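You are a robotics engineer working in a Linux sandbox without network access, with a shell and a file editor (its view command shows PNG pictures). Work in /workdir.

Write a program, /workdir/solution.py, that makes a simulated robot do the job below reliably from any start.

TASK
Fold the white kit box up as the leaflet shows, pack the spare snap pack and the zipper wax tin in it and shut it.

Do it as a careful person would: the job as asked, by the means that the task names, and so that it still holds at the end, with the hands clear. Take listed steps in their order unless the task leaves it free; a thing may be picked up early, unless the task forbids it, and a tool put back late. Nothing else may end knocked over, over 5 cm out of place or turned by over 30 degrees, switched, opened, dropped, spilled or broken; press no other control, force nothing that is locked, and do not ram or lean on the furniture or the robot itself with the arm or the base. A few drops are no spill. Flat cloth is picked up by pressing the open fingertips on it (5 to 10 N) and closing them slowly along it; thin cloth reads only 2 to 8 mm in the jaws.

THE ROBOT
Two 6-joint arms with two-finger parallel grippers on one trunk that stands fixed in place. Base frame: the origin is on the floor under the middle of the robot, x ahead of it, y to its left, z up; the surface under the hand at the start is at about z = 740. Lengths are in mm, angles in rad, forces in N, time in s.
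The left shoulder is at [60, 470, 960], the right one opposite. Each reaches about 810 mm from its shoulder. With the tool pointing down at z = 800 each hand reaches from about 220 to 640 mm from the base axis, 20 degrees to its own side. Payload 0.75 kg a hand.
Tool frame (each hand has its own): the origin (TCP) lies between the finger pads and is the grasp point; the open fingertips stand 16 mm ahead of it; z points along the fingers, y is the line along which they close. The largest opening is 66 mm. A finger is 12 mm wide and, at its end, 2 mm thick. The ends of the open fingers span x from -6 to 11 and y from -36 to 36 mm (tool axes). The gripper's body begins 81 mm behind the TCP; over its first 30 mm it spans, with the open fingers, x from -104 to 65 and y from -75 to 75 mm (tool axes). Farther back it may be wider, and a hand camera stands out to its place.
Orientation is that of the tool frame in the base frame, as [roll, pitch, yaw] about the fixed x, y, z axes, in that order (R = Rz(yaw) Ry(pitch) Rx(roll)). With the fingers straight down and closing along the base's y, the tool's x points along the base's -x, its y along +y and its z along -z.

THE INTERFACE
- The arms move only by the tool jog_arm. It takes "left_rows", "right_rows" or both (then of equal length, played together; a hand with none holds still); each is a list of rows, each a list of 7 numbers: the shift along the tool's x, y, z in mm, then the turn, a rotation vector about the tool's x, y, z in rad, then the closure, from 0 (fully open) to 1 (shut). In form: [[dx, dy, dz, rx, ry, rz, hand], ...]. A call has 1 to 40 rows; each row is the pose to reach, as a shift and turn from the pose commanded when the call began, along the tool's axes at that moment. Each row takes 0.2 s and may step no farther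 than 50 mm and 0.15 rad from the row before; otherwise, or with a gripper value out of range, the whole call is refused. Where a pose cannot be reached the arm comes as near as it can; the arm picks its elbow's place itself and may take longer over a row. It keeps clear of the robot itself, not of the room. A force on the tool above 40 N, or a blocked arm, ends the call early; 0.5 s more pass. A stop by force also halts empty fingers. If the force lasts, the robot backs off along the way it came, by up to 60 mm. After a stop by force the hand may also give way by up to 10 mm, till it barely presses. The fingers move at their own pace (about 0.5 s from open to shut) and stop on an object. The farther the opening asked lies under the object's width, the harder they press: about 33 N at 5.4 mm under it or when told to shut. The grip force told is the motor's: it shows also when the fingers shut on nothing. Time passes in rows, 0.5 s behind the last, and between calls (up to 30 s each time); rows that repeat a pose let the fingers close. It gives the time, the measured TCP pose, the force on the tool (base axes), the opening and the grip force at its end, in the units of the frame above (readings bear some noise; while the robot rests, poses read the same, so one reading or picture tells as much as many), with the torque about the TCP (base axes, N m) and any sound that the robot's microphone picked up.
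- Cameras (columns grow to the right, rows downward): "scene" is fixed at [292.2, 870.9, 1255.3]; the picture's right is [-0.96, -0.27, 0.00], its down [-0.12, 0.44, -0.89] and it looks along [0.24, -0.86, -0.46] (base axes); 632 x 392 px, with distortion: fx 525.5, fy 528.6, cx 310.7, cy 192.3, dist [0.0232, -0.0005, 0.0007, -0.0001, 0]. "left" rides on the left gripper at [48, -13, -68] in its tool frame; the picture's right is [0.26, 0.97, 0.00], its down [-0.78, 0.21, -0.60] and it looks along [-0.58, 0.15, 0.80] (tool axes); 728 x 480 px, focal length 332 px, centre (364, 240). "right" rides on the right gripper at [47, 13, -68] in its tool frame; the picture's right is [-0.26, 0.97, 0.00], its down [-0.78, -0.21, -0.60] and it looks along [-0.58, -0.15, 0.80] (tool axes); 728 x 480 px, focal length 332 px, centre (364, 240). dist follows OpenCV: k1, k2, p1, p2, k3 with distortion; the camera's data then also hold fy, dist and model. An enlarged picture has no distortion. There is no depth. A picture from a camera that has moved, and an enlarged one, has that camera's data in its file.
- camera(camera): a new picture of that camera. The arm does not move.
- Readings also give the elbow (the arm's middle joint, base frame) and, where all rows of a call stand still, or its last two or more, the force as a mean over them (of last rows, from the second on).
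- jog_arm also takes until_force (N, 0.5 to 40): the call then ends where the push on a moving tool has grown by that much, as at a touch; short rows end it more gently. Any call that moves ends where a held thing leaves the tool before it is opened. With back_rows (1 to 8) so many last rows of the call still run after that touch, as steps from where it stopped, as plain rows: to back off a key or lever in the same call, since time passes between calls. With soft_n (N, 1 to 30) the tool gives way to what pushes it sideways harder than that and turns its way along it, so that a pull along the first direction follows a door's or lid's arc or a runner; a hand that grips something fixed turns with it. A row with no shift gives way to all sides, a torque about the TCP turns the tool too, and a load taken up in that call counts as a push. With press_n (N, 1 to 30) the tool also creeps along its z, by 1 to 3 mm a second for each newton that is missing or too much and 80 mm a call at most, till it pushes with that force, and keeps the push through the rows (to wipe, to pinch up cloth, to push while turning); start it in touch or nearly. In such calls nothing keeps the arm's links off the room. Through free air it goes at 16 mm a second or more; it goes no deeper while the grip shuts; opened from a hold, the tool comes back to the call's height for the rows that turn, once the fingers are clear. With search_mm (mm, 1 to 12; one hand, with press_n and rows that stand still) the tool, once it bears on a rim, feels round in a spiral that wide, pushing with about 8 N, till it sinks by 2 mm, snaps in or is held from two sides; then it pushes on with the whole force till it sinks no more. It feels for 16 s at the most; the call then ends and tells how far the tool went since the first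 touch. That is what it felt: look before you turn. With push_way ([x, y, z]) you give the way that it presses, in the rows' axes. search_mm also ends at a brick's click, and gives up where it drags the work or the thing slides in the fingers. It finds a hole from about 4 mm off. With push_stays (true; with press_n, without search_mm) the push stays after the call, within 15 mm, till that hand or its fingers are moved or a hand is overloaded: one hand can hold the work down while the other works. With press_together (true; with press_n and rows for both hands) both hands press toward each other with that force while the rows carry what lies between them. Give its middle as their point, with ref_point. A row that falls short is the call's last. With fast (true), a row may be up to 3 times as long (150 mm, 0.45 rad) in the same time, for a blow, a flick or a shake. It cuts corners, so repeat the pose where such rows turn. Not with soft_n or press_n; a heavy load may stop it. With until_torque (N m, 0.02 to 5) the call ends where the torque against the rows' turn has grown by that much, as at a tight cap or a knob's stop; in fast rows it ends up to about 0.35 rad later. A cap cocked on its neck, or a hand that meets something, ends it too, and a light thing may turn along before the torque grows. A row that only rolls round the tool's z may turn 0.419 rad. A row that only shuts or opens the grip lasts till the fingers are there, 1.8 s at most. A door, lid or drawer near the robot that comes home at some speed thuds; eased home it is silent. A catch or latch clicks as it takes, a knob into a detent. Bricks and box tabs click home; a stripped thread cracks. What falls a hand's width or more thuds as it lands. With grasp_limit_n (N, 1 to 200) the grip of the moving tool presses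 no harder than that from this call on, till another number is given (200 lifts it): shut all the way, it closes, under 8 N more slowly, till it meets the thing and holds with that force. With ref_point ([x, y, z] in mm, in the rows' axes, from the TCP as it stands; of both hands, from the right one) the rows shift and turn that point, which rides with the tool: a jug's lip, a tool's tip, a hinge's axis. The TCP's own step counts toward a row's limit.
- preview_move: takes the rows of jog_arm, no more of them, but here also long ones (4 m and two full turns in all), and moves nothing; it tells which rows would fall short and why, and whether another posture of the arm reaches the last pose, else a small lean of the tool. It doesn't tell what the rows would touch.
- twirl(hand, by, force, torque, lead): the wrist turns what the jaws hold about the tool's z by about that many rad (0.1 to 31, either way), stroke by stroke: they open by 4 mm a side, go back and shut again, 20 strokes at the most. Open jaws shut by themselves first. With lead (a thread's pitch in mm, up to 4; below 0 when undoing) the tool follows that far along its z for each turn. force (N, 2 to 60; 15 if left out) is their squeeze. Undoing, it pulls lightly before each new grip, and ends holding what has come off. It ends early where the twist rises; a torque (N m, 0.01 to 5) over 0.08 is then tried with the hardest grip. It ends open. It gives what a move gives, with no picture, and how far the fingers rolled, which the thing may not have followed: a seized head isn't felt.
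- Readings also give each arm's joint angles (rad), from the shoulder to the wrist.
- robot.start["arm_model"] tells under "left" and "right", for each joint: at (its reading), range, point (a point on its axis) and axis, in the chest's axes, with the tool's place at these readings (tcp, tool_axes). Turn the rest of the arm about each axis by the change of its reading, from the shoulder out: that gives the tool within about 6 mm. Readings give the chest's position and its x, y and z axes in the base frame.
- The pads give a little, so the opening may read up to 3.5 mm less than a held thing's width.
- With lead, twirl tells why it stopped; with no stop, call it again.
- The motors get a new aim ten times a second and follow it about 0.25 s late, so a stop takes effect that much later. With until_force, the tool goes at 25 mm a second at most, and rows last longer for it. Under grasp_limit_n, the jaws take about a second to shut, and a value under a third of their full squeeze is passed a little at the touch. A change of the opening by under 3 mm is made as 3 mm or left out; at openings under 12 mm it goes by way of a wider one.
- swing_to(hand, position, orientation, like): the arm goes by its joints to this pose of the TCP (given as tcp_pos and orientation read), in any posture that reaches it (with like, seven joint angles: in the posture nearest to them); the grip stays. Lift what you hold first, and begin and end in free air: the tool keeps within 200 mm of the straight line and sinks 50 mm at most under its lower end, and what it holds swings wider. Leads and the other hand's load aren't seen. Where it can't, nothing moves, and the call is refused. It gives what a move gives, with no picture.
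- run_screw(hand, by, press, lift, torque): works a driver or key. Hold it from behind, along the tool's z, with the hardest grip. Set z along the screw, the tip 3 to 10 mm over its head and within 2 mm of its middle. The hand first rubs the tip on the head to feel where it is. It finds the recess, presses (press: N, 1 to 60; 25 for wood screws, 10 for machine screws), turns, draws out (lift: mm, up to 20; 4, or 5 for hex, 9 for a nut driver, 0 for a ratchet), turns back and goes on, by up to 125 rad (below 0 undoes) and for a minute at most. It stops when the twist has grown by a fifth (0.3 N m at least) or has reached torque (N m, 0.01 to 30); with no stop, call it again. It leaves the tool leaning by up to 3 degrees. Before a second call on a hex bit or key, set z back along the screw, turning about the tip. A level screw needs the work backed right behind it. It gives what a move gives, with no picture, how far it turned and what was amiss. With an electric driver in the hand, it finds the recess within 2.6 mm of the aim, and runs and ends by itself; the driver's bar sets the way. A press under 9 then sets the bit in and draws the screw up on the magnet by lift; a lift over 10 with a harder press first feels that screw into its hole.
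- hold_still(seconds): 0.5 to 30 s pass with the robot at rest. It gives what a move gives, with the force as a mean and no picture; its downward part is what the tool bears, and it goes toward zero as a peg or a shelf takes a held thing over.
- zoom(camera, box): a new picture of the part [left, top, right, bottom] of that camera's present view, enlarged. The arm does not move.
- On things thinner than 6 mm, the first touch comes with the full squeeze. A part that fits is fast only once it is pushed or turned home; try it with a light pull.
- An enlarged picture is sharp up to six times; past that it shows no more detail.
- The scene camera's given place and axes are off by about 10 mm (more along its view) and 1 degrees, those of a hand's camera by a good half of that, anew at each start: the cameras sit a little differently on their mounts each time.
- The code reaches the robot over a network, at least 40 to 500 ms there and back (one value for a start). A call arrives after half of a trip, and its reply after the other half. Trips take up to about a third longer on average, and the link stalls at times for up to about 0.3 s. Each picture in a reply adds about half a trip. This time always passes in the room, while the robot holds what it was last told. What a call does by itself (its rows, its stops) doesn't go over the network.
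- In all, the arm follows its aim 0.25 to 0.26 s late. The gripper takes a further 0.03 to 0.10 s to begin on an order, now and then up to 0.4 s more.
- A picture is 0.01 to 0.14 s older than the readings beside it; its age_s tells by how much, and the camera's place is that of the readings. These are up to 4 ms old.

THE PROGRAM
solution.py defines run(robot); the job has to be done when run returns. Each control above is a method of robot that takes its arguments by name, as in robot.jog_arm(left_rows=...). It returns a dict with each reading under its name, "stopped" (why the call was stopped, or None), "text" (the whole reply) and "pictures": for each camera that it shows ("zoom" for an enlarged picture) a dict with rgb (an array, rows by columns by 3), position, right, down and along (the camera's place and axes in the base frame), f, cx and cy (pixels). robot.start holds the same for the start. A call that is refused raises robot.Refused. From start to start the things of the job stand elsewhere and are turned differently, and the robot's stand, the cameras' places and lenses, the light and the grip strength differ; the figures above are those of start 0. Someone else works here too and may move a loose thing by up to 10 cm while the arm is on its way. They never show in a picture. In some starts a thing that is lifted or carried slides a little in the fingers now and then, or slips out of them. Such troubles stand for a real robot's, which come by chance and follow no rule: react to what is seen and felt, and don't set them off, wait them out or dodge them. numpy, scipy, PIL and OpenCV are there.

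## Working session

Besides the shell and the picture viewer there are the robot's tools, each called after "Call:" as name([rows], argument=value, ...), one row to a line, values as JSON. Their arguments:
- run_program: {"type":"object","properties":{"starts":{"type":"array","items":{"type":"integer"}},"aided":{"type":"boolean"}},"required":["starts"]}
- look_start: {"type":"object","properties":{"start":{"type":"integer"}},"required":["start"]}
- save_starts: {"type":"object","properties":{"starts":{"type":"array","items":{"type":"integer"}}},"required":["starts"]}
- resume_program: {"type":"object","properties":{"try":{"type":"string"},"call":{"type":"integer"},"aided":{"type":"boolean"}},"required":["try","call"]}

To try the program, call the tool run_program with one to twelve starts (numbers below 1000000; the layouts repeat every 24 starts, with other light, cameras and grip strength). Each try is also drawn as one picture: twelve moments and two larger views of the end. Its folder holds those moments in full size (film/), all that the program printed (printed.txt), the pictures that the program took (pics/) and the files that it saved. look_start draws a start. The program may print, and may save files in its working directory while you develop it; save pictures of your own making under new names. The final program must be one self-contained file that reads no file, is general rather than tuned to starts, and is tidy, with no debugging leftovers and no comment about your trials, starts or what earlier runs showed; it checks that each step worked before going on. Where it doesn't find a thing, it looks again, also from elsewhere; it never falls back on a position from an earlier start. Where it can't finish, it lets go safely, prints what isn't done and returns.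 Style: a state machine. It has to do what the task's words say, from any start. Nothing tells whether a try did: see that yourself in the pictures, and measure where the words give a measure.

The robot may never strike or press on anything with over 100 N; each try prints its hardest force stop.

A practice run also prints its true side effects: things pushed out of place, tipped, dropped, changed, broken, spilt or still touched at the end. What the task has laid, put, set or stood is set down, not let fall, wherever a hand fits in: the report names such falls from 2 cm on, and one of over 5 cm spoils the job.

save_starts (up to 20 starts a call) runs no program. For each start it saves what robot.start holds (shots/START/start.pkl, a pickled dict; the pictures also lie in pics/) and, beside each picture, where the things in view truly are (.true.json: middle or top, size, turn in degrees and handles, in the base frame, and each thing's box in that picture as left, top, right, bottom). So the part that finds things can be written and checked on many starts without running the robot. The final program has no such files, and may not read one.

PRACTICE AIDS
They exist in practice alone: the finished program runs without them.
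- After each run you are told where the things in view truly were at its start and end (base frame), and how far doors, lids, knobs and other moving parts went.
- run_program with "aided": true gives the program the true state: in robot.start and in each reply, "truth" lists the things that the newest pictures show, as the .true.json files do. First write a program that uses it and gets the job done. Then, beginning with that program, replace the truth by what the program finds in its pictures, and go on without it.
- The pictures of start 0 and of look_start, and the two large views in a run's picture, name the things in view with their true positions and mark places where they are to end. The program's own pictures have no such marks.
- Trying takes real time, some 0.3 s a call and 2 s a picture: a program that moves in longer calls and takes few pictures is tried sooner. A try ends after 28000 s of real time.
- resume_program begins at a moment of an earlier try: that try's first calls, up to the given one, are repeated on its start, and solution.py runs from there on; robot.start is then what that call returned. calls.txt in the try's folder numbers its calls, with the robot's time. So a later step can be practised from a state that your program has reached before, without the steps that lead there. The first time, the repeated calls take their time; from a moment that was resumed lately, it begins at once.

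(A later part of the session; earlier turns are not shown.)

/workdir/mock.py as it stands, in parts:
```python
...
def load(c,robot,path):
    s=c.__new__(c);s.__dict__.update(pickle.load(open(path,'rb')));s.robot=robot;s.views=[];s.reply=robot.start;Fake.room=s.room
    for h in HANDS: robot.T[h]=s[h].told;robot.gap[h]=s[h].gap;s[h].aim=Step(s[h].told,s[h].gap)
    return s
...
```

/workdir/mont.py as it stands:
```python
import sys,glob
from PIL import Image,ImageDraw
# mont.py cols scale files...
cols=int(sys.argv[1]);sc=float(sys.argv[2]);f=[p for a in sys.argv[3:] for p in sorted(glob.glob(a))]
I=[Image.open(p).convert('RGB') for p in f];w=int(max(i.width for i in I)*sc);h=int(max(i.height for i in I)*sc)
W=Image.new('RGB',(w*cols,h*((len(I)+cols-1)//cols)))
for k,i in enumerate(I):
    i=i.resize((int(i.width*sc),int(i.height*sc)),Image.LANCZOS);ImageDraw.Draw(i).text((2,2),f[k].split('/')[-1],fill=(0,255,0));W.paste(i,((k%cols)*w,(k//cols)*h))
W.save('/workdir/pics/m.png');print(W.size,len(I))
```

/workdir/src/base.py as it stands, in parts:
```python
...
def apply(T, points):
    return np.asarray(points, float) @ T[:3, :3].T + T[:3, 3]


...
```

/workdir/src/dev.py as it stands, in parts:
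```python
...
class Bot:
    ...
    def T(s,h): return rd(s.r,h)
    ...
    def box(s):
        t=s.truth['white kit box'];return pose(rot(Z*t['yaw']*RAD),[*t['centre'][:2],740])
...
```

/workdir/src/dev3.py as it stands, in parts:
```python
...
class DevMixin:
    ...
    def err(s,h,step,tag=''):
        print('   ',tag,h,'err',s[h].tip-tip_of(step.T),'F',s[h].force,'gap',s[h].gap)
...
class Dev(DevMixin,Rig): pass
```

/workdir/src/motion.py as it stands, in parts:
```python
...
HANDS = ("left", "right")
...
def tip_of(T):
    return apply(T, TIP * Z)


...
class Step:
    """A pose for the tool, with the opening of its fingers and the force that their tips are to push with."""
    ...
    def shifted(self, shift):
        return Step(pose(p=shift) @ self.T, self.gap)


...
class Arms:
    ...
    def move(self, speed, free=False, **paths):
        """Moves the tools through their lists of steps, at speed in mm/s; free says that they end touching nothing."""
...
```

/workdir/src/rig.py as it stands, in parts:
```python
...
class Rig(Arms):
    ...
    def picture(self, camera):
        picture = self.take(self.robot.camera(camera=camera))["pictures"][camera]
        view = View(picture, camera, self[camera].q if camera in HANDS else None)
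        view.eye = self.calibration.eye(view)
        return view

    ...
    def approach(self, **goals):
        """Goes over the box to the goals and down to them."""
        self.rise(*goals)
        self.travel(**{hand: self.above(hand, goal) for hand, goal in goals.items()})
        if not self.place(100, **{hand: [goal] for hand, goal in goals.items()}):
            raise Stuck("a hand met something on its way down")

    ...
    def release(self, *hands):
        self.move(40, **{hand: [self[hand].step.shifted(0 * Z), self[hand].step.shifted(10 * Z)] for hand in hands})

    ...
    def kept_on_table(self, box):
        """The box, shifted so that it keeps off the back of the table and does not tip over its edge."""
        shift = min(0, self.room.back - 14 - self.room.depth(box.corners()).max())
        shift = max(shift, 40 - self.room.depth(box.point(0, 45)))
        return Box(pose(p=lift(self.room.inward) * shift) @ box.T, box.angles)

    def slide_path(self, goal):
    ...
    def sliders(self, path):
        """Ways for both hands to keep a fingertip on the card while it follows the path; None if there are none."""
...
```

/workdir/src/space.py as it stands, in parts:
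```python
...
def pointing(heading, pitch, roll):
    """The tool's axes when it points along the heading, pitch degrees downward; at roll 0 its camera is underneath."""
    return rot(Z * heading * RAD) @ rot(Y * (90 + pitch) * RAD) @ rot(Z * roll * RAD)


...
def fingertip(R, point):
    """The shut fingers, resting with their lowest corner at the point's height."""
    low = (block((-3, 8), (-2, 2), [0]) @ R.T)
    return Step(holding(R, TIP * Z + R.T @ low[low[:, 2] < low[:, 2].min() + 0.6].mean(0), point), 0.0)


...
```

Call:
run_program(starts=[20,3,7,16], aided=true)

```text
start 20: the program ran to its end; ended at 98 s after 34 calls; force stops 0; side effects: none; picture: runs/028_start20/film.png
truly, at the start (base frame, mm): white kit box middle [463.0, 6.0, 741.0], turned 1.0 degrees; spare snap pack middle [494.0, -266.0, 749.0], turned 61.0 degrees; white kit box inside top [463.0, 8.0, 743.0], turned 1.0 degrees; zipper wax tin middle [401.0, -258.0, 749.0], turned 152.0 degrees; white kit box left back ear middle [347.0, 97.0, 741.0], turned to 0.0 degrees (shut 90.0, open 0.0); white kit box left side middle [349.0, 4.0, 741.0], turned to 0.0 degrees (shut 90.0, open 0.0); white kit box left lid wing middle [357.0, 190.0, 741.0], turned to 0.0 degrees (shut 90.0, open 0.0); white kit box back wall middle [461.0, 100.0, 741.0], turned to -0.0 degrees (shut 90.0, open 0.0); white kit box lid middle [460.0, 189.0, 741.0], turned to 0.0 degrees (shut 90.0, open 0.0); white kit box left front ear middle [351.0, -89.0, 741.0], turned to -0.0 degrees (shut 90.0, open 0.0); white kit box inner wall middle [466.0, -150.0, 741.0], turned to -0.0 degrees (shut 90.0, open 0.0); white kit box front wall middle [465.0, -88.0, 741.0], turned to -0.0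 degrees (shut 90.0, open 0.0); white kit box lid flap middle [458.0, 274.0, 741.0], turned to 0.0 degrees (shut 90.0, open 0.0); white kit box wall top middle [465.0, -119.0, 741.0], turned to -0.0 degrees (shut 90.0, open 0.0); white kit box right back ear middle [575.0, 100.0, 741.0], turned to 0.0 degrees (shut 90.0, open 0.0); white kit box right lid wing middle [562.0, 194.0, 741.0], turned to 0.0 degrees (shut 90.0, open 0.0)
truly, at the end (base frame, mm): white kit box middle [438.0, -29.0, 742.0], turned -50.0 degrees; spare snap pack middle [494.0, -266.0, 749.0], turned 61.0 degrees; white kit box inside top [440.0, -28.0, 743.0], turned -50.0 degrees; zipper wax tin middle [401.0, -258.0, 749.0], turned 152.0 degrees; white kit box inner wall middle [319.0, -129.0, 742.0], turned to 0.0 degrees (shut 90.0, open 0.0); white kit box wall top middle [342.0, -110.0, 742.0], turned to 0.0 degrees (shut 90.0, open 0.0); white kit box right front ear middle [440.0, -176.0, 742.0], turned to 0.0 degrees (shut 90.0, open 0.0); white kit box front wall middle [366.0, -90.0, 742.0], turned to 0.0 degrees (shut 90.0, open 0.0); white kit box left back ear middle [436.0, 117.0, 742.0], turned to 0.0 degrees (shut 90.0, open 0.0); white kit box left side middle [365.0, 58.0, 742.0], turned to 0.0 degrees (shut 90.0, open 0.0); white kit box left lid wing middle [516.0, 168.0, 742.0], turned to 0.1 degrees (shut 90.0, open 0.0); white kit box right side middle [511.0, -117.0, 742.0], turned to 0.0 degrees (shut 90.0, open 0.0); white kit box left front ear middle [294.0, -1.0, 742.0], turned to 0.0 degrees (shut 90.0, open 0.0); white kit box back wall middle [511.0, 31.0, 742.0], turned to -0.0 degrees (shut 90.0, open 0.0); white kit box lid middle [579.0, 88.0, 742.0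], turned to -0.0 degrees (shut 90.0, open 0.0); white kit box right back ear middle [582.0, -58.0, 742.0], turned to 0.0 degrees (shut 90.0, open 0.0)
truly, parts that move: white kit box left back ear turns from 90 (shut) to 0 (open) degrees: 0 at the start, 0 to 0 on the way, 0 at the end; white kit box left side turns from 90 (shut) to 0 (open) degrees: 0 at the start, 0 to 0 on the way, 0 at the end; white kit box left lid wing turns from 90 (shut) to 0 (open) degrees: 0 at the start, 0 to 0.1 on the way, 0.1 at the end; white kit box back wall turns from 90 (shut) to 0 (open) degrees: -0 at the start, -0 to -0 on the way, -0 at the end; white kit box lid turns from 90 (shut) to 0 (open) degrees: 0 at the start, 0 to 0 on the way, -0 at the end; white kit box left front ear turns from 90 (shut) to 0 (open) degrees: -0 at the start, -0 to -0 on the way, 0 at the end; white kit box inner wall turns from 90 (shut) to 0 (open) degrees: -0 at the start, -0 to -0 on the way, 0 at the end; white kit box front wall turns from 90 (shut) to 0 (open) degrees: -0 at the start, -0 to -0 on the way, 0 at the end
cal 74.6 61.24022889137268 [0.1 2.5 0.7 2.3 1.  3.1 1.9 2.1 2.  0.3 1. ] [464.4   4.6] 0.815182474285125 310.6663073125819 379.3336926874181
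saved cal call 23
off [-79.4  25.4] -90.81518247428512
slid #34 t=98  moved [ 1.9 -0.4 -1.4] fit 0.04 tilt 0
off [-1.9  0.4] 1.4391810969283252
saved A call 34

start 3: the program ran to its end; ended at 109 s after 35 calls; force stops 0; side effects: none; picture: runs/028_start3/film.png
truly, at the start (base frame, mm): white kit box middle [427.0, 3.0, 741.0], turned -2.0 degrees; spare snap pack middle [462.0, -292.0, 749.0], turned 83.0 degrees; white kit box inside top [427.0, 5.0, 743.0], turned -2.0 degrees; zipper wax tin middle [380.0, -239.0, 749.0], turned -59.0 degrees; white kit box inner wall middle [422.0, -153.0, 741.0], turned to -0.0 degrees (shut 90.0, open 0.0); white kit box wall top middle [423.0, -122.0, 741.0], turned to -0.0 degrees (shut 90.0, open 0.0); white kit box left side middle [313.0, 7.0, 741.0], turned to 0.0 degrees (shut 90.0, open 0.0); white kit box front wall middle [424.0, -91.0, 741.0], turned to -0.0 degrees (shut 90.0, open 0.0); white kit box left back ear middle [316.0, 99.0, 741.0], turned to 0.0 degrees (shut 90.0, open 0.0); white kit box left front ear middle [310.0, -86.0, 741.0], turned to -0.0 degrees (shut 90.0, open 0.0); white kit box right front ear middle [538.0, -93.0, 741.0], turned to -0.0 degrees (shut 90.0, open 0.0); white kit box back wall middle [430.0, 97.0, 741.0], turned to -0.0 degrees (shut 90.0, open 0.0); white kit box left lid wing middle [331.0, 192.0, 741.0], turned to 0.0 degrees (shut 90.0, open 0.0); white kit box lid middle [433.0, 186.0, 741.0], turned to 0.0 degrees (shut 90.0, open 0.0); white kit box right side middle [541.0, -1.0, 741.0], turned to 0.0 degrees (shut 90.0, open 0.0); white kit box right back ear middle [544.0, 92.0, 741.0], turned to 0.0 degrees (shut 90.0,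 open 0.0)
truly, at the end (base frame, mm): white kit box middle [399.0, -46.0, 742.0], turned -36.0 degrees; spare snap pack middle [462.0, -292.0, 749.0], turned 83.0 degrees; white kit box inside top [400.0, -45.0, 743.0], turned -36.0 degrees; zipper wax tin middle [365.0, -265.0, 749.0], turned -50.0 degrees; white kit box inner wall middle [308.0, -173.0, 742.0], turned to 0.0 degrees (shut 90.0, open 0.0); white kit box wall top middle [326.0, -148.0, 742.0], turned to 0.0 degrees (shut 90.0, open 0.0); white kit box front wall middle [344.0, -123.0, 742.0], turned to 0.0 degrees (shut 90.0, open 0.0); white kit box left lid wing middle [424.0, 165.0, 742.0], turned to 0.1 degrees (shut 90.0, open 0.0); white kit box right front ear middle [437.0, -188.0, 742.0], turned to 0.0 degrees (shut 90.0, open 0.0); white kit box left back ear middle [360.0, 96.0, 742.0], turned to 0.0 degrees (shut 90.0, open 0.0); white kit box left front ear middle [252.0, -55.0, 742.0], turned to 0.1 degrees (shut 90.0, open 0.0); white kit box left side middle [306.0, 20.0, 742.0], turned to -0.0 degrees (shut 90.0, open 0.0); white kit box right side middle [491.0, -113.0, 742.0], turned to 0.0 degrees (shut 90.0, open 0.0); white kit box lid middle [505.0, 103.0, 742.0], turned to 0.0 degrees (shut 90.0, open 0.0); white kit box back wall middle [454.0, 30.0, 742.0], turned to -0.0 degrees (shut 90.0, open 0.0); white kit box lid flap middle [555.0, 171.0, 742.0], turned to 0.1 degrees (shut 90.0, open 0.0)
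truly, parts that move: white kit box inner wall turns from 90 (shut) to 0 (open) degrees: -0 at the start, -0 to -0 on the way, 0 at the end; white kit box wall top turns from 90 (shut) to 0 (open) degrees: -0 at the start, -0 to -0 on the way, 0 at the end; white kit box left side turns from 90 (shut) to 0 (open) degrees: 0 at the start, 0 to 0 on the way, -0 at the end; white kit box front wall turns from 90 (shut) to 0 (open) degrees: -0 at the start, -0 to -0 on the way, 0 at the end; white kit box left back ear turns from 90 (shut) to 0 (open) degrees: 0 at the start, 0 to 0 on the way, 0 at the end; white kit box left front ear turns from 90 (shut) to 0 (open) degrees: -0 at the start, -0 to 0.1 on the way, 0.1 at the end; white kit box right front ear turns from 90 (shut) to 0 (open) degrees: -0 at the start, -0 to -0 on the way, 0 at the end; white kit box back wall turns from 90 (shut) to 0 (open) degrees: -0 at the start, -0 to -0 on the way, -0 at the end
cal 83.3 68.28556776046753 [0.1 3.1 2.3 2.1 1.7 1.3 2.4 2.1 2.3 0.3 0.8] [432.2   5.9] -1.3009768375137156 263.28740679595103 361.02598021489587
saved cal call 24
off [-114.2   22.9] -88.69902316248628
slid #35 t=108  moved [ 2.8  0.8 -2.5] fit 0.08 tilt 0
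off [-2.8 -0.8] 2.470602010195141
saved A call 35

start 7: the program ran to its end; ended at 154 s after 58 calls; force stops 0; side effects: none; picture: runs/028_start7/film.png
truly, at the start (base frame, mm): white kit box middle [447.0, -22.0, 741.0], turned 21.0 degrees; spare snap pack middle [451.0, -282.0, 749.0], turned -133.0 degrees; white kit box inside top [447.0, -20.0, 743.0], turned 21.0 degrees; zipper wax tin middle [341.0, -242.0, 749.0], turned 56.0 degrees; white kit box back wall middle [414.0, 66.0, 741.0], turned to -0.0 degrees (shut 90.0, open 0.0); white kit box left back ear middle [308.0, 24.0, 741.0], turned to 0.0 degrees (shut 90.0, open 0.0); white kit box left lid wing middle [286.0, 116.0, 741.0], turned to 0.0 degrees (shut 90.0, open 0.0); white kit box lid middle [382.0, 150.0, 741.0], turned to 0.0 degrees (shut 90.0, open 0.0); white kit box left side middle [340.0, -62.0, 741.0], turned to 0.0 degrees (shut 90.0, open 0.0); white kit box lid flap middle [353.0, 228.0, 741.0], turned to 0.0 degrees (shut 90.0, open 0.0); white kit box right lid wing middle [477.0, 188.0, 741.0], turned to 0.0 degrees (shut 90.0, open 0.0); white kit box right back ear middle [521.0, 105.0, 741.0], turned to 0.0 degrees (shut 90.0, open 0.0); white kit box right side middle [554.0, 18.0, 741.0], turned to 0.0 degrees (shut 90.0, open 0.0); white kit box left front ear middle [373.0, -149.0, 741.0], turned to -0.0 degrees (shut 90.0, open 0.0); white kit box front wall middle [480.0, -110.0, 741.0], turned to -0.0 degrees (shut 90.0, open 0.0); white kit box inner wall middle [502.0, -168.0, 741.0], turned to -0.0 degrees (shut 90.0, open 0.0)
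truly, at the end (base frame, mm): white kit box middle [413.0, -74.0, 742.0], turned -20.0 degrees; spare snap pack middle [448.0, -293.0, 749.0], turned -129.0 degrees; white kit box inside top [413.0, -72.0, 743.0], turned -20.0 degrees; zipper wax tin middle [332.0, -263.0, 749.0], turned 61.0 degrees; white kit box inner wall middle [358.0, -220.0, 742.0], turned to 0.0 degrees (shut 90.0, open 0.0); white kit box wall top middle [369.0, -191.0, 742.0], turned to 0.0 degrees (shut 90.0, open 0.0); white kit box front wall middle [380.0, -162.0, 742.0], turned to -0.0 degrees (shut 90.0, open 0.0); white kit box left lid wing middle [382.0, 136.0, 742.0], turned to 0.1 degrees (shut 90.0, open 0.0); white kit box left front ear middle [273.0, -121.0, 742.0], turned to 0.0 degrees (shut 90.0, open 0.0); white kit box right front ear middle [487.0, -201.0, 742.0], turned to 0.0 degrees (shut 90.0, open 0.0); white kit box left back ear middle [338.0, 53.0, 742.0], turned to 0.0 degrees (shut 90.0, open 0.0); white kit box lid flap middle [506.0, 177.0, 742.0], turned to 0.0 degrees (shut 90.0, open 0.0); white kit box lid middle [477.0, 98.0, 742.0], turned to -0.0 degrees (shut 90.0, open 0.0); white kit box left side middle [306.0, -34.0, 742.0], turned to 0.0 degrees (shut 90.0, open 0.0); white kit box right side middle [520.0, -114.0, 742.0], turned to 0.0 degrees (shut 90.0, open 0.0); white kit box back wall middle [446.0, 14.0, 742.0], turned to 0.0 degrees (shut 90.0, open 0.0)
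truly, parts that move: white kit box back wall turns from 90 (shut) to 0 (open) degrees: -0 at the start, -0 to -0 on the way, 0 at the end; white kit box left back ear turns from 90 (shut) to 0 (open) degrees: 0 at the start, 0 to 0 on the way, 0 at the end; white kit box left lid wing turns from 90 (shut) to 0 (open) degrees: 0 at the start, 0 to 0.1 on the way, 0.1 at the end; white kit box lid turns from 90 (shut) to 0 (open) degrees: 0 at the start, 0 to 0 on the way, -0 at the end; white kit box left side turns from 90 (shut) to 0 (open) degrees: 0 at the start, 0 to 0 on the way, 0 at the end; white kit box lid flap turns from 90 (shut) to 0 (open) degrees: 0 at the start, 0 to 0 on the way, 0 at the end; white kit box right lid wing turns from 90 (shut) to 0 (open) degrees: 0 at the start, 0 to 0 on the way, 0 at the end; white kit box right back ear turns from 90 (shut) to 0 (open) degrees: 0 at the start, 0 to 0 on the way, 0 at the end
cal 85.7 68.09618020057678 [0.1 1.6 1.8 1.1 1.  1.8 2.  2.1 1.8 1.6 1.6] [441.4 -22.2] 20.65423129835901 252.7308265253339 362.2691734746661
saved cal call 25
off [-131.1   52.2] -110.65423129835901
slid #36 t=112  moved [ 1.8 19.2  0.1] fit 0.14 tilt 0
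off [ -1.8 -19.2] -0.13109470115305533
slid #47 t=132  moved [ 1.9 13.  -0. ] fit 0.12 tilt 0
off [ -1.9 -13. ] 0.039891546819928736
slid #58 t=153  moved [ 1.9  7.3 -0. ] fit 0.12 tilt 0
saved A call 58

start 16: the program ran to its end; ended at 119 s after 46 calls; force stops 0; side effects: none; picture: runs/028_start16/film.png
truly, at the start (base frame, mm): white kit box middle [424.0, 148.0, 741.0], turned 150.0 degrees; spare snap pack middle [529.0, -242.0, 749.0], turned 49.0 degrees; white kit box inside top [423.0, 147.0, 743.0], turned 150.0 degrees; zipper wax tin middle [436.0, -319.0, 749.0], turned 28.0 degrees; white kit box right back ear middle [279.0, 126.0, 741.0], turned to 0.0 degrees (shut 90.0, open 0.0); white kit box back wall middle [377.0, 67.0, 741.0], turned to 0.0 degrees (shut 90.0, open 0.0); white kit box right side middle [326.0, 206.0, 741.0], turned to -0.0 degrees (shut 90.0, open 0.0); white kit box right lid wing middle [242.0, 39.0, 741.0], turned to 0.0 degrees (shut 90.0, open 0.0); white kit box lid middle [332.0, -10.0, 741.0], turned to 0.0 degrees (shut 90.0, open 0.0); white kit box lid flap middle [289.0, -83.0, 741.0], turned to -0.0 degrees (shut 90.0, open 0.0); white kit box left back ear middle [476.0, 11.0, 741.0], turned to 0.0 degrees (shut 90.0, open 0.0); white kit box right front ear middle [372.0, 285.0, 741.0], turned to -0.0 degrees (shut 90.0, open 0.0); white kit box front wall middle [472.0, 229.0, 741.0], turned to -0.0 degrees (shut 90.0, open 0.0); white kit box left side middle [523.0, 90.0, 741.0], turned to -0.0 degrees (shut 90.0, open 0.0); white kit box left lid wing middle [419.0, -64.0, 741.0], turned to 0.0 degrees (shut 90.0, open 0.0); white kit box wall top middle [487.0, 256.0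, 741.0], turned to -0.0 degrees (shut 90.0, open 0.0)
truly, at the end (base frame, mm): white kit box middle [351.0, 138.0, 742.0], turned -153.0 degrees; spare snap pack middle [529.0, -242.0, 749.0], turned 49.0 degrees; white kit box inside top [352.0, 136.0, 743.0], turned -153.0 degrees; zipper wax tin middle [436.0, -319.0, 749.0], turned 28.0 degrees; white kit box front wall middle [309.0, 222.0, 742.0], turned to 0.0 degrees (shut 90.0, open 0.0); white kit box wall top middle [295.0, 249.0, 742.0], turned to 0.0 degrees (shut 90.0, open 0.0); white kit box inner wall middle [281.0, 277.0, 742.0], turned to 0.0 degrees (shut 90.0, open 0.0); white kit box left front ear middle [411.0, 271.0, 742.0], turned to 0.0 degrees (shut 90.0, open 0.0); white kit box left side middle [453.0, 189.0, 742.0], turned to -0.0 degrees (shut 90.0, open 0.0); white kit box right front ear middle [207.0, 169.0, 742.0], turned to 0.0 degrees (shut 90.0, open 0.0); white kit box right lid wing middle [343.0, -75.0, 742.0], turned to 0.0 degrees (shut 90.0, open 0.0); white kit box right side middle [249.0, 86.0, 742.0], turned to 0.0 degrees (shut 90.0, open 0.0); white kit box back wall middle [393.0, 53.0, 742.0], turned to -0.0 degrees (shut 90.0, open 0.0); white kit box lid flap middle [471.0, -102.0, 742.0], turned to 0.0 degrees (shut 90.0, open 0.0); white kit box left back ear middle [494.0, 106.0, 742.0], turned to -0.0 degrees (shut 90.0, open 0.0); white kit box right back ear middle [290.0, 4.0, 742.0], turned to 0.0 degrees (shut 90.0, open 0.0)
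truly, parts that move: white kit box right back ear turns from 90 (shut) to 0 (open) degrees: 0 at the start, 0 to 0 on the way, 0 at the end; white kit box back wall turns from 90 (shut) to 0 (open) degrees: 0 at the start, 0 to 0 on the way, -0 at the end; white kit box right side turns from 90 (shut) to 0 (open) degrees: -0 at the start, -0 to -0 on the way, 0 at the end; white kit box right lid wing turns from 90 (shut) to 0 (open) degrees: 0 at the start, 0 to 0.1 on the way, 0 at the end; white kit box lid turns from 90 (shut) to 0 (open) degrees: 0 at the start, 0 to 0 on the way, 0 at the end; white kit box lid flap turns from 90 (shut) to 0 (open) degrees: -0 at the start, -0 to -0 on the way, 0 at the end; white kit box left back ear turns from 90 (shut) to 0 (open) degrees: 0 at the start, -0.2 to 0 on the way, -0 at the end; white kit box right front ear turns from 90 (shut) to 0 (open) degrees: -0 at the start, -0 to -0 on the way, 0 at the end
cal 77.1 63.838003396987915 [0.1 1.1 3.1 1.7 0.9 1.3 0.9 1.3 1.3 1.3 0.6] [420.1 146.4] 149.72715769492387 253.89193849942114 355.10806150057886
saved cal call 24
off [-115.8 -116.4] 120.27284230507613
slid #35 t=101  moved [-10.4 -18.8   0. ] fit 0.09 tilt 0
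off [10.4 18.8] -0.025207615496644548
slid #46 t=119  moved [ 9.5 -4.3  0.1] fit 0.07 tilt 0
off [-9.5  4.3] -0.07968723296357394
saved A call 46
```

```bash
cd /workdir && ls runs/028_start20 runs/028_start20/film; sed -n 26,34p runs/028_start20/calls.txt | cut -c1-400; python mont.py 4 0.55 'runs/028_start20/film/*0[89]*' 'runs/028_start20/film/*1[01]*'
```

```text
runs/028_start20:
calls.txt
film
film.png
pics
printed.txt
solution.py
state_A.pkl
state_cal.pkl

runs/028_start20/film:
00_0s.png
01_5s.png
02_20s.png
03_27s.png
04_32s.png
05_47s.png
06_54s.png
07_66s.png
08_75s.png
09_81s.png
10_98s.png
11_98s.png
26 82.3 s jog_arm
27 83.2 s jog_arm
28 84.0 s jog_arm
29 85.7 s jog_arm
30 90.8 s jog_arm
31 92.2 s jog_arm
32 93.3 s jog_arm
33 97.7 s jog_arm
34 97.8 s zoom
(1408, 220) 4
```

View /workdir/pics/m.png

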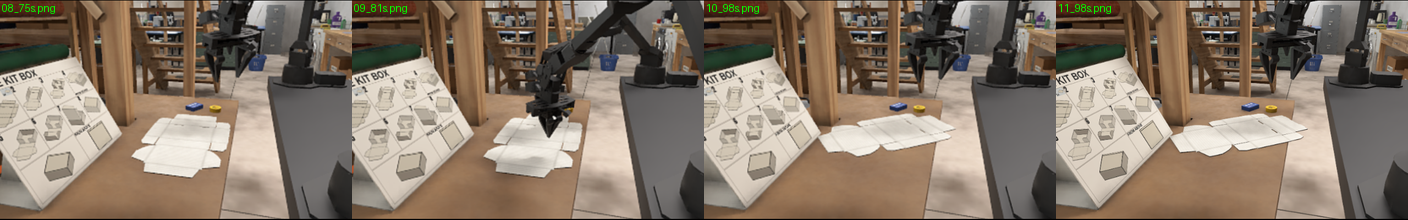

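```bash
cd /workdir && cat > solution.py <<'E'
import sys; sys.path.insert(0,'/workdir/src')
from dev3 import *
def run(robot):
    b=Dev.load(robot,'/workdir/runs/028_start20/state_cal.pkl')
    goal=b.kept_on_table(Box.at(385,30,-90,b.box.angles))
    path=b.slide_path(goal);ways=b.sliders(path)
    for h in HANDS: print(h,apply(inv(b.box.T),tip_of(ways[h][0].T)),ways[h][0].T[:3,2]*10,ways[h][0].T[:3,0]*10)
    b.approach(**{h:w[0].shifted(10*Z) for h,w in ways.items()})
    for h in HANDS: b.err(h,ways[h][0],'hover')
    for f in (0,3,6,10,5):
        b.move(30,**{h:[Step(w[0].T,0.,-f*Z)] for h,w in ways.items()})
        for h in HANDS: b.err(h,ways[h][0],f'f={f}')
    for k in range(1,len(path)):
        b.move(60,**{h:[Step(w[k].T,0.,-5*Z)] for h,w in ways.items()})
        b.picture('left');t=b.truth['white kit box'];print(k,path[k].T[:2,3],round(path[k].yaw),t['centre'],t['yaw'])
        for h in HANDS: b.err(h,ways[h][k],'')
    b.release(*HANDS)
E
python mock.py 20
```

```text
20 ok 31 calls 21 s; cpu 1
```

Call:
resume_program(try="028_start20", call=23, aided=true)

```text
start 20: the program ran to its end; ended at 104 s after 33 calls; force stops 0; side effects: none; picture: runs/029_start20/film.png
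truly, at the start (base frame, mm): white kit box middle [463.0, 6.0, 741.0], turned 1.0 degrees; spare snap pack middle [494.0, -266.0, 749.0], turned 61.0 degrees; white kit box inside top [463.0, 8.0, 743.0], turned 1.0 degrees; zipper wax tin middle [401.0, -258.0, 749.0], turned 152.0 degrees; white kit box left back ear middle [347.0, 97.0, 741.0], turned to 0.0 degrees (shut 90.0, open 0.0); white kit box left side middle [349.0, 4.0, 741.0], turned to 0.0 degrees (shut 90.0, open 0.0); white kit box left lid wing middle [357.0, 190.0, 741.0], turned to 0.0 degrees (shut 90.0, open 0.0); white kit box back wall middle [461.0, 100.0, 741.0], turned to -0.0 degrees (shut 90.0, open 0.0); white kit box lid middle [460.0, 189.0, 741.0], turned to 0.0 degrees (shut 90.0, open 0.0); white kit box left front ear middle [351.0, -89.0, 741.0], turned to -0.0 degrees (shut 90.0, open 0.0); white kit box inner wall middle [466.0, -150.0, 741.0], turned to -0.0 degrees (shut 90.0, open 0.0); white kit box front wall middle [465.0, -88.0, 741.0], turned to -0.0 degrees (shut 90.0, open 0.0); white kit box lid flap middle [458.0, 274.0, 741.0], turned to 0.0 degrees (shut 90.0, open 0.0); white kit box wall top middle [465.0, -119.0, 741.0], turned to -0.0 degrees (shut 90.0, open 0.0); white kit box right back ear middle [575.0, 100.0, 741.0], turned to 0.0 degrees (shut 90.0, open 0.0); white kit box right lid wing middle [562.0, 194.0, 741.0], turned to 0.0 degrees (shut 90.0, open 0.0)
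truly, at the end (base frame, mm): white kit box middle [430.0, -28.0, 742.0], turned -51.0 degrees; spare snap pack middle [494.0, -266.0, 749.0], turned 61.0 degrees; white kit box inside top [431.0, -27.0, 743.0], turned -51.0 degrees; zipper wax tin middle [401.0, -258.0, 749.0], turned 152.0 degrees; white kit box left side middle [358.0, 61.0, 741.0], turned to -0.0 degrees (shut 90.0, open 0.0); white kit box lid middle [572.0, 88.0, 741.0], turned to 0.0 degrees (shut 90.0, open 0.0); white kit box back wall middle [503.0, 32.0, 742.0], turned to -0.0 degrees (shut 90.0, open 0.0); white kit box left front ear middle [286.0, 3.0, 742.0], turned to 0.1 degrees (shut 90.0, open 0.0); white kit box left lid wing middle [510.0, 169.0, 742.0], turned to 0.1 degrees (shut 90.0, open 0.0); white kit box lid flap middle [638.0, 141.0, 742.0], turned to 0.2 degrees (shut 90.0, open 0.0); white kit box front wall middle [357.0, -87.0, 742.0], turned to 0.0 degrees (shut 90.0, open 0.0); white kit box left back ear middle [430.0, 119.0, 742.0], turned to 0.0 degrees (shut 90.0, open 0.0); white kit box right lid wing middle [639.0, 10.0, 742.0], turned to 0.0 degrees (shut 90.0, open 0.0); white kit box wall top middle [333.0, -106.0, 742.0], turned to 0.0 degrees (shut 90.0, open 0.0); white kit box right back ear middle [574.0, -58.0, 742.0], turned to 0.0 degrees (shut 90.0, open 0.0); white kit box inner wall middle [309.0, -126.0, 742.0], turned to 0.0 degrees (shut 90.0, open 0.0)
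truly, parts that move: white kit box left back ear turns from 90 (shut) to 0 (open) degrees: 0 at the start, 0 to 0 on the way, 0 at the end; white kit box left side turns from 90 (shut) to 0 (open) degrees: 0 at the start, 0 to 0 on the way, -0 at the end; white kit box left lid wing turns from 90 (shut) to 0 (open) degrees: 0 at the start, 0 to 0.1 on the way, 0.1 at the end; white kit box back wall turns from 90 (shut) to 0 (open) degrees: -0 at the start, -0 to -0 on the way, -0 at the end; white kit box lid turns from 90 (shut) to 0 (open) degrees: 0 at the start, 0 to 0 on the way, 0 at the end; white kit box left front ear turns from 90 (shut) to 0 (open) degrees: -0 at the start, -0 to 0.1 on the way, 0.1 at the end; white kit box inner wall turns from 90 (shut) to 0 (open) degrees: -0 at the start, -0 to -0 on the way, 0 at the end; white kit box front wall turns from 90 (shut) to 0 (open) degrees: -0 at the start, -0 to -0 on the way, 0 at the end
.1  0.6] gap 0.0
    hover right err [-0.2  0.8 11.5] F [ 7.2  7.2 -2.9] gap 0.0
    f=0 left err [-0.2  0.   0.5] F [-0.6  0.1  5.3] gap 0.0
    f=0 right err [0.6 1.5 1. ] F [-6.9 -6.8  4.1] gap 0.0
    f=3 left err [ 0.1 -0.2  0.3] F [-2.  -0.8 13.9] gap 0.0
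    f=3 right err [0.7 1.  0.8] F [4.9 3.3 9.2] gap 0.0
    f=6 left err [ 0.3 -0.3  0.4] F [-3.1  2.5 13.9] gap 0.0
    f=6 right err [0.7 0.9 0.5] F [11.8 11.7 11.3] gap 0.0
    f=10 left err [ 0.3 -0.2  0.4] F [ 4.4 -6.8 18.1] gap 0.0
    f=10 right err [0.7 0.8 0.5] F [13.3 13.4 12.3] gap 0.0
    f=5 left err [ 0.8 -1.   0.5] F [ 3.5 -2.6 -2.7] gap 0.0
    f=5 right err [-3.6 -1.5  0.9] F [-1.4 -0.9 -1.8] gap 0.0
1 [453.    2.1] -7 [457.0, 3.0, 742.0] -2.0
     left err [-3.5 -0.6  0.4] F [-9.   4.6  8.2] gap 0.0
     right err [-0.1 -2.8  0.8] F [10.6  8.4  0.3] gap 0.0
2 [441.7   0.6] -16 [454.0, 2.0, 742.0] -6.0
     left err [-4.2  0.4  0.3] F [-9.5  3.   9.3] gap 0.0
     right err [ 2.  -3.   0.8] F [9.4 6.6 1.9] gap 0.0
3 [430.7  -0.1] -24 [450.0, -1.0, 742.0] -11.0
     left err [-3.   0.1  0.4] F [-9.6  4.9  9.5] gap 0.0
     right err [ 2.6 -4.2  0.6] F [9.4 6.7 1.1] gap 0.0
4 [420.1   0.1] -32 [447.0, -4.0, 742.0] -16.0
     left err [-2.4  0.5  0.2] F [-12.1   5.5  11.3] gap 0.0
     right err [ 2.2 -4.3  0.5] F [8.7 6.8 0.8] gap 0.0
5 [410.    1.1] -40 [444.0, -7.0, 742.0] -21.0
     left err [-2.   1.2  0.4] F [-11.4   6.1  11.7] gap 0.0
     right err [ 1.5 -4.3  0.6] F [8.5 6.2 0.9] gap 0.0
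6 [400.5   2.8] -49 [440.0, -11.0, 742.0] -25.0
     left err [-1.2  1.8  0.5] F [-11.    7.4  11.4] gap 0.0
     right err [ 1.8 -4.5  0.4] F [7.7 7.  0.7] gap 0.0
7 [392.3   5.5] -57 [442.0, -17.0, 742.0] -29.0
     left err [-1.1  2.8  0.4] F [-10.2   8.8  11.2] gap 0.0
     right err [-2.3 -1.4  0.5] F [ 1.2  0.5 -1. ] gap 0.0
8 [384.5  11.1] -65 [442.0, -22.0, 742.0] -32.0
     left err [0.2 2.5 0.4] F [-11.1  11.3  12.7] gap 0.0
     right err [ 4.4 -6.4  0.2] F [ -2.3 -10.8   9.2] gap 0.0
9 [378.6  17.2] -73 [435.0, -25.0, 742.0] -38.0
     left err [0.1 3.2 0.3] F [-11.1  11.1  11.7] gap 0.0
     right err [ 4.1 -6.   0.1] F [ -1.1 -10.1   9.1] gap 0.0
10 [378.9  23.5] -82 [430.0, -27.0, 742.0] -45.0
     left err [0.5 2.6 0.3] F [-12.7  11.4  13.1] gap 0.0
     right err [ 3.2 -5.4  0.1] F [ -3.  -12.3   9.4] gap 0.0
11 [385.  30.] -90 [430.0, -27.0, 742.0] -51.0
     left err [-0.2  3.6  0.2] F [-14.3  11.9  12.1] gap 0.0
     right err [ 0.6 -4.6  0.2] F [ -4.1 -11.2   9.1] gap 0.0
```

```bash
cd /workdir && head -3 runs/029_start20/printed.txt; cat > t8.py <<'E'
import sys; sys.path.insert(0,'src')
from dev3 import *
import re
class R: start={}
b=Dev.load(R,'/workdir/runs/028_start20/state_cal.pkl')
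goal=b.kept_on_table(Box.at(385,30,-90,b.box.angles));path=b.slide_path(goal);ways=b.sliders(path)
for l in open('runs/029_start20/printed.txt'):
    m=re.match(r'(\d+) \[.*\] \S+ \[(\S+), (\S+), \S+\] (\S+)',l)
    if m:
        k=int(m[1]);B=Box.at(float(m[2])+1.4,float(m[3])-1.4,float(m[4]));print(k,*[(apply(inv(B.T),tip_of(ways[h][k].T))[:2],tip_of(ways[h][k].T)[:2]) for h in HANDS])
E
python t8.py
```

```text
left [-49.2 144.6   3.9] [ 1.  -0.9 -9.9] [-7.3  6.7 -1.4]
right [  1.8 -36.7   2.8] [ 0.9  1.  -9.9] [-7.4  6.8 -0. ]
    hover left err [-1.  -0.5  9.8] F [-4.8  4.1  0.6] gap 0.0
1 (array([-39.8, 149.9]), array([423.9, 152.8])) (array([ -6.8, -36.1]), array([450.3, -34.2]))
2 (array([-36. , 151.3]), array([435.4, 154.8])) (array([-17.4, -37.3]), array([434.2, -34.7]))
3 (array([-33.7, 153.1]), array([447.5, 154.3])) (array([-26.4, -36.9]), array([418.5, -33.6]))
4 (array([-32.3, 153.9]), array([459.7, 151.4])) (array([-36.2, -37. ]), array([403.4, -31. ]))
5 (array([-30.8, 153.6]), array([471.7, 146. ])) (array([-45.7, -37.5]), array([389.3, -27. ]))
6 (array([-25.8, 154.1]), array([483.2, 138.2])) (array([-55.1, -36. ]), array([376.2, -21.7]))
7 (array([-26.7, 153.1]), array([494.3, 128.4])) (array([-70.2, -35. ]), array([365., -15.]))
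8 (array([-24.2, 152.8]), array([503.9, 119. ])) (array([-84.9, -31.2]), array([354.9,  -4.8]))
9 (array([-22.2, 152.8]), array([513. , 107.6])) (array([-90.2, -29.4]), array([347.2,   6. ]))
10 (array([-20.3, 153.5]), array([525.6,  94.5])) (array([-92.4, -27.8]), array([346.4,  17.3]))
11 (array([-15.2, 153.5]), array([541.2,  80. ])) (array([-94.3, -25.6]), array([352.2,  28.7]))
```

```bash
cd /workdir && cat > solution.py <<'E'
import sys; sys.path.insert(0,'/workdir/src')
from dev3 import *
def run(robot):
    b=Dev.load(robot,'/workdir/runs/028_start20/state_cal.pkl');h='left'
    def where():
        b.picture('left');t=b.truth['white kit box'];return np.array([*t['centre'][:2],t['yaw']])
    for name,R,gap in (('shut82',pointing(-45,82,0),0),('shut55',pointing(-45,55,0),0),('shut55r90',pointing(-45,55,-90),0),('open55r0',pointing(-45,55,0),30)):
        p=np.array([455,40,742.8]);st=fingertip(R,p);st.gap=gap
        b.approach(left=st.shifted(10*Z));w=where()
        for f,v in ((4,40),(12,40),(12,120)):
            o=[]
            b.move(30,left=[Step(st.T,gap,-f*Z)])
            for d in ([-20,20,0],[0,0,0]):
                b.move(v,left=[Step(st.shifted(d).T,gap,-f*Z)]);w2=where();o+=[w2-w,b[h].force];w=w2
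            print(name,f,v,*o)
        b.release(h)
E
python mock.py 20
```

```text
WARN call 46 {'left singular': [-0.85, 0.71, 1.74, 0.37, 0.1, -1.93]} ['<module>', 'run', 'move']
WARN call 51 {'left singular': [-0.85, 0.71, 1.74, 0.37, 0.1, -1.93]} ['<module>', 'run', 'move']
WARN call 56 {'left singular': [-0.85, 0.71, 1.74, 0.37, 0.1, -1.93]} ['<module>', 'run', 'move']
20 ok 80 calls 64 s; cpu 1
```

Call:
resume_program(try="028_start20", call=23, aided=true)

```text
start 20: the program ran to its end; ended at 162 s after 86 calls; force stops 0; side effects: none; picture: runs/030_start20/film.png
truly, at the start (base frame, mm): white kit box middle [463.0, 6.0, 741.0], turned 1.0 degrees; spare snap pack middle [494.0, -266.0, 749.0], turned 61.0 degrees; white kit box inside top [463.0, 8.0, 743.0], turned 1.0 degrees; zipper wax tin middle [401.0, -258.0, 749.0], turned 152.0 degrees; white kit box left back ear middle [347.0, 97.0, 741.0], turned to 0.0 degrees (shut 90.0, open 0.0); white kit box left side middle [349.0, 4.0, 741.0], turned to 0.0 degrees (shut 90.0, open 0.0); white kit box left lid wing middle [357.0, 190.0, 741.0], turned to 0.0 degrees (shut 90.0, open 0.0); white kit box back wall middle [461.0, 100.0, 741.0], turned to -0.0 degrees (shut 90.0, open 0.0); white kit box lid middle [460.0, 189.0, 741.0], turned to 0.0 degrees (shut 90.0, open 0.0); white kit box left front ear middle [351.0, -89.0, 741.0], turned to -0.0 degrees (shut 90.0, open 0.0); white kit box inner wall middle [466.0, -150.0, 741.0], turned to -0.0 degrees (shut 90.0, open 0.0); white kit box front wall middle [465.0, -88.0, 741.0], turned to -0.0 degrees (shut 90.0, open 0.0); white kit box lid flap middle [458.0, 274.0, 741.0], turned to 0.0 degrees (shut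 90.0, open 0.0); white kit box wall top middle [465.0, -119.0, 741.0], turned to -0.0 degrees (shut 90.0, open 0.0); white kit box right back ear middle [575.0, 100.0, 741.0], turned to 0.0 degrees (shut 90.0, open 0.0); white kit box right lid wing middle [562.0, 194.0, 741.0], turned to 0.0 degrees (shut 90.0, open 0.0)
truly, at the end (base frame, mm): white kit box middle [481.0, -16.0, 742.0], turned -2.0 degrees; spare snap pack middle [494.0, -266.0, 749.0], turned 61.0 degrees; white kit box inside top [481.0, -14.0, 743.0], turned -2.0 degrees; zipper wax tin middle [401.0, -258.0, 749.0], turned 152.0 degrees; white kit box back wall middle [485.0, 78.0, 741.0], turned to -0.0 degrees (shut 90.0, open 0.0); white kit box left back ear middle [371.0, 80.0, 742.0], turned to 0.1 degrees (shut 90.0, open 0.0); white kit box left side middle [367.0, -12.0, 742.0], turned to 0.1 degrees (shut 90.0, open 0.0); white kit box lid middle [488.0, 167.0, 742.0], turned to 0.0 degrees (shut 90.0, open 0.0); white kit box left lid wing middle [386.0, 174.0, 742.0], turned to 0.0 degrees (shut 90.0, open 0.0); white kit box right back ear middle [599.0, 72.0, 742.0], turned to 0.1 degrees (shut 90.0, open 0.0); white kit box front wall middle [478.0, -110.0, 742.0], turned to 0.0 degrees (shut 90.0, open 0.0); white kit box right side middle [595.0, -20.0, 742.0], turned to 0.1 degrees (shut 90.0, open 0.0); white kit box left front ear middle [364.0, -105.0, 742.0], turned to 0.0 degrees (shut 90.0, open 0.0); white kit box right lid wing middle [590.0, 166.0, 742.0], turned to 0.0 degrees (shut 90.0, open 0.0); white kit box wall top middle [477.0, -141.0, 742.0], turned to -0.0 degrees (shut 90.0, open 0.0); white kit box lid flap middle [491.0, 251.0, 742.0], turned to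 0.0 degrees (shut 90.0, open 0.0)
truly, parts that move: white kit box left back ear turns from 90 (shut) to 0 (open) degrees: 0 at the start, 0 to 0.1 on the way, 0.1 at the end; white kit box left side turns from 90 (shut) to 0 (open) degrees: 0 at the start, 0 to 0.2 on the way, 0.1 at the end; white kit box left lid wing turns from 90 (shut) to 0 (open) degrees: 0 at the start, 0 to 0 on the way, 0 at the end; white kit box back wall turns from 90 (shut) to 0 (open) degrees: -0 at the start, -0 to -0 on the way, -0 at the end; white kit box lid turns from 90 (shut) to 0 (open) degrees: 0 at the start, -0.1 to 0 on the way, 0 at the end; white kit box left front ear turns from 90 (shut) to 0 (open) degrees: -0 at the start, -0 to -0 on the way, 0 at the end; white kit box inner wall turns from 90 (shut) to 0 (open) degrees: -0 at the start, -0 to -0 on the way, -0 at the end; white kit box front wall turns from 90 (shut) to 0 (open) degrees: -0 at the start, -0 to 0.2 on the way, 0 at the end
shut82 4 40 [-13.  11.   0.] [ 8.6 -8.5 -1. ] [ 16. -12.   0.] [-10.   10.5   7.9]
shut82 12 40 [-20.  16.   0.] [10.1 -9.6  4. ] [ 18. -17.  -1.] [-12.4  12.1  19.8]
shut82 12 120 [-14.  15.   0.] [ 8.6 -9.6  5.1] [ 15. -19.   0.] [-11.6  13.6  19.8]
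shut55 4 40 [-15.  14.   0.] [ 5.5 -6.6 -1.1] [ 19. -18.   0.] [-7.7  8.3 11.6]
shut55 12 40 [-20.  20.   0.] [ 6.5 -7.8  4.7] [ 18. -19.   0.] [-11.   11.3  21.8]
shut55 12 120 [-15.  17.   0.] [ 7.  -7.2  6.2] [ 17. -18.   0.] [-11.3  11.9  23.2]
shut55r90 4 40 [-10.  10.  -1.] [ 5.  -6.5 -3.7] [ 17. -15.   1.] [-7.   7.3  6.4]
shut55r90 12 40 [-18.  20.   0.] [ 6.2 -8.   4.3] [ 16. -19.   0.] [-9.3 11.6 20.4]
shut55r90 12 120 [-16.  17.  -1.] [ 6.  -7.4  1.9] [ 18. -19.   0.] [-9.2 10.  19. ]
open55r0 4 40 [-13.  13.   0.] [ 5.7 -7.6 -2.3] [ 20. -19.   0.] [-4.6  3.8  9.4]
open55r0 12 40 [-21.  21.  -1.] [ 6.9 -8.2  3.7] [ 18. -18.   0.] [-10.7  11.7  21.8]
open55r0 12 120 [-15.  15.   0.] [ 6.3 -7.3  4.3] [ 16. -19.   0.] [-9.  11.6 21.3]
```

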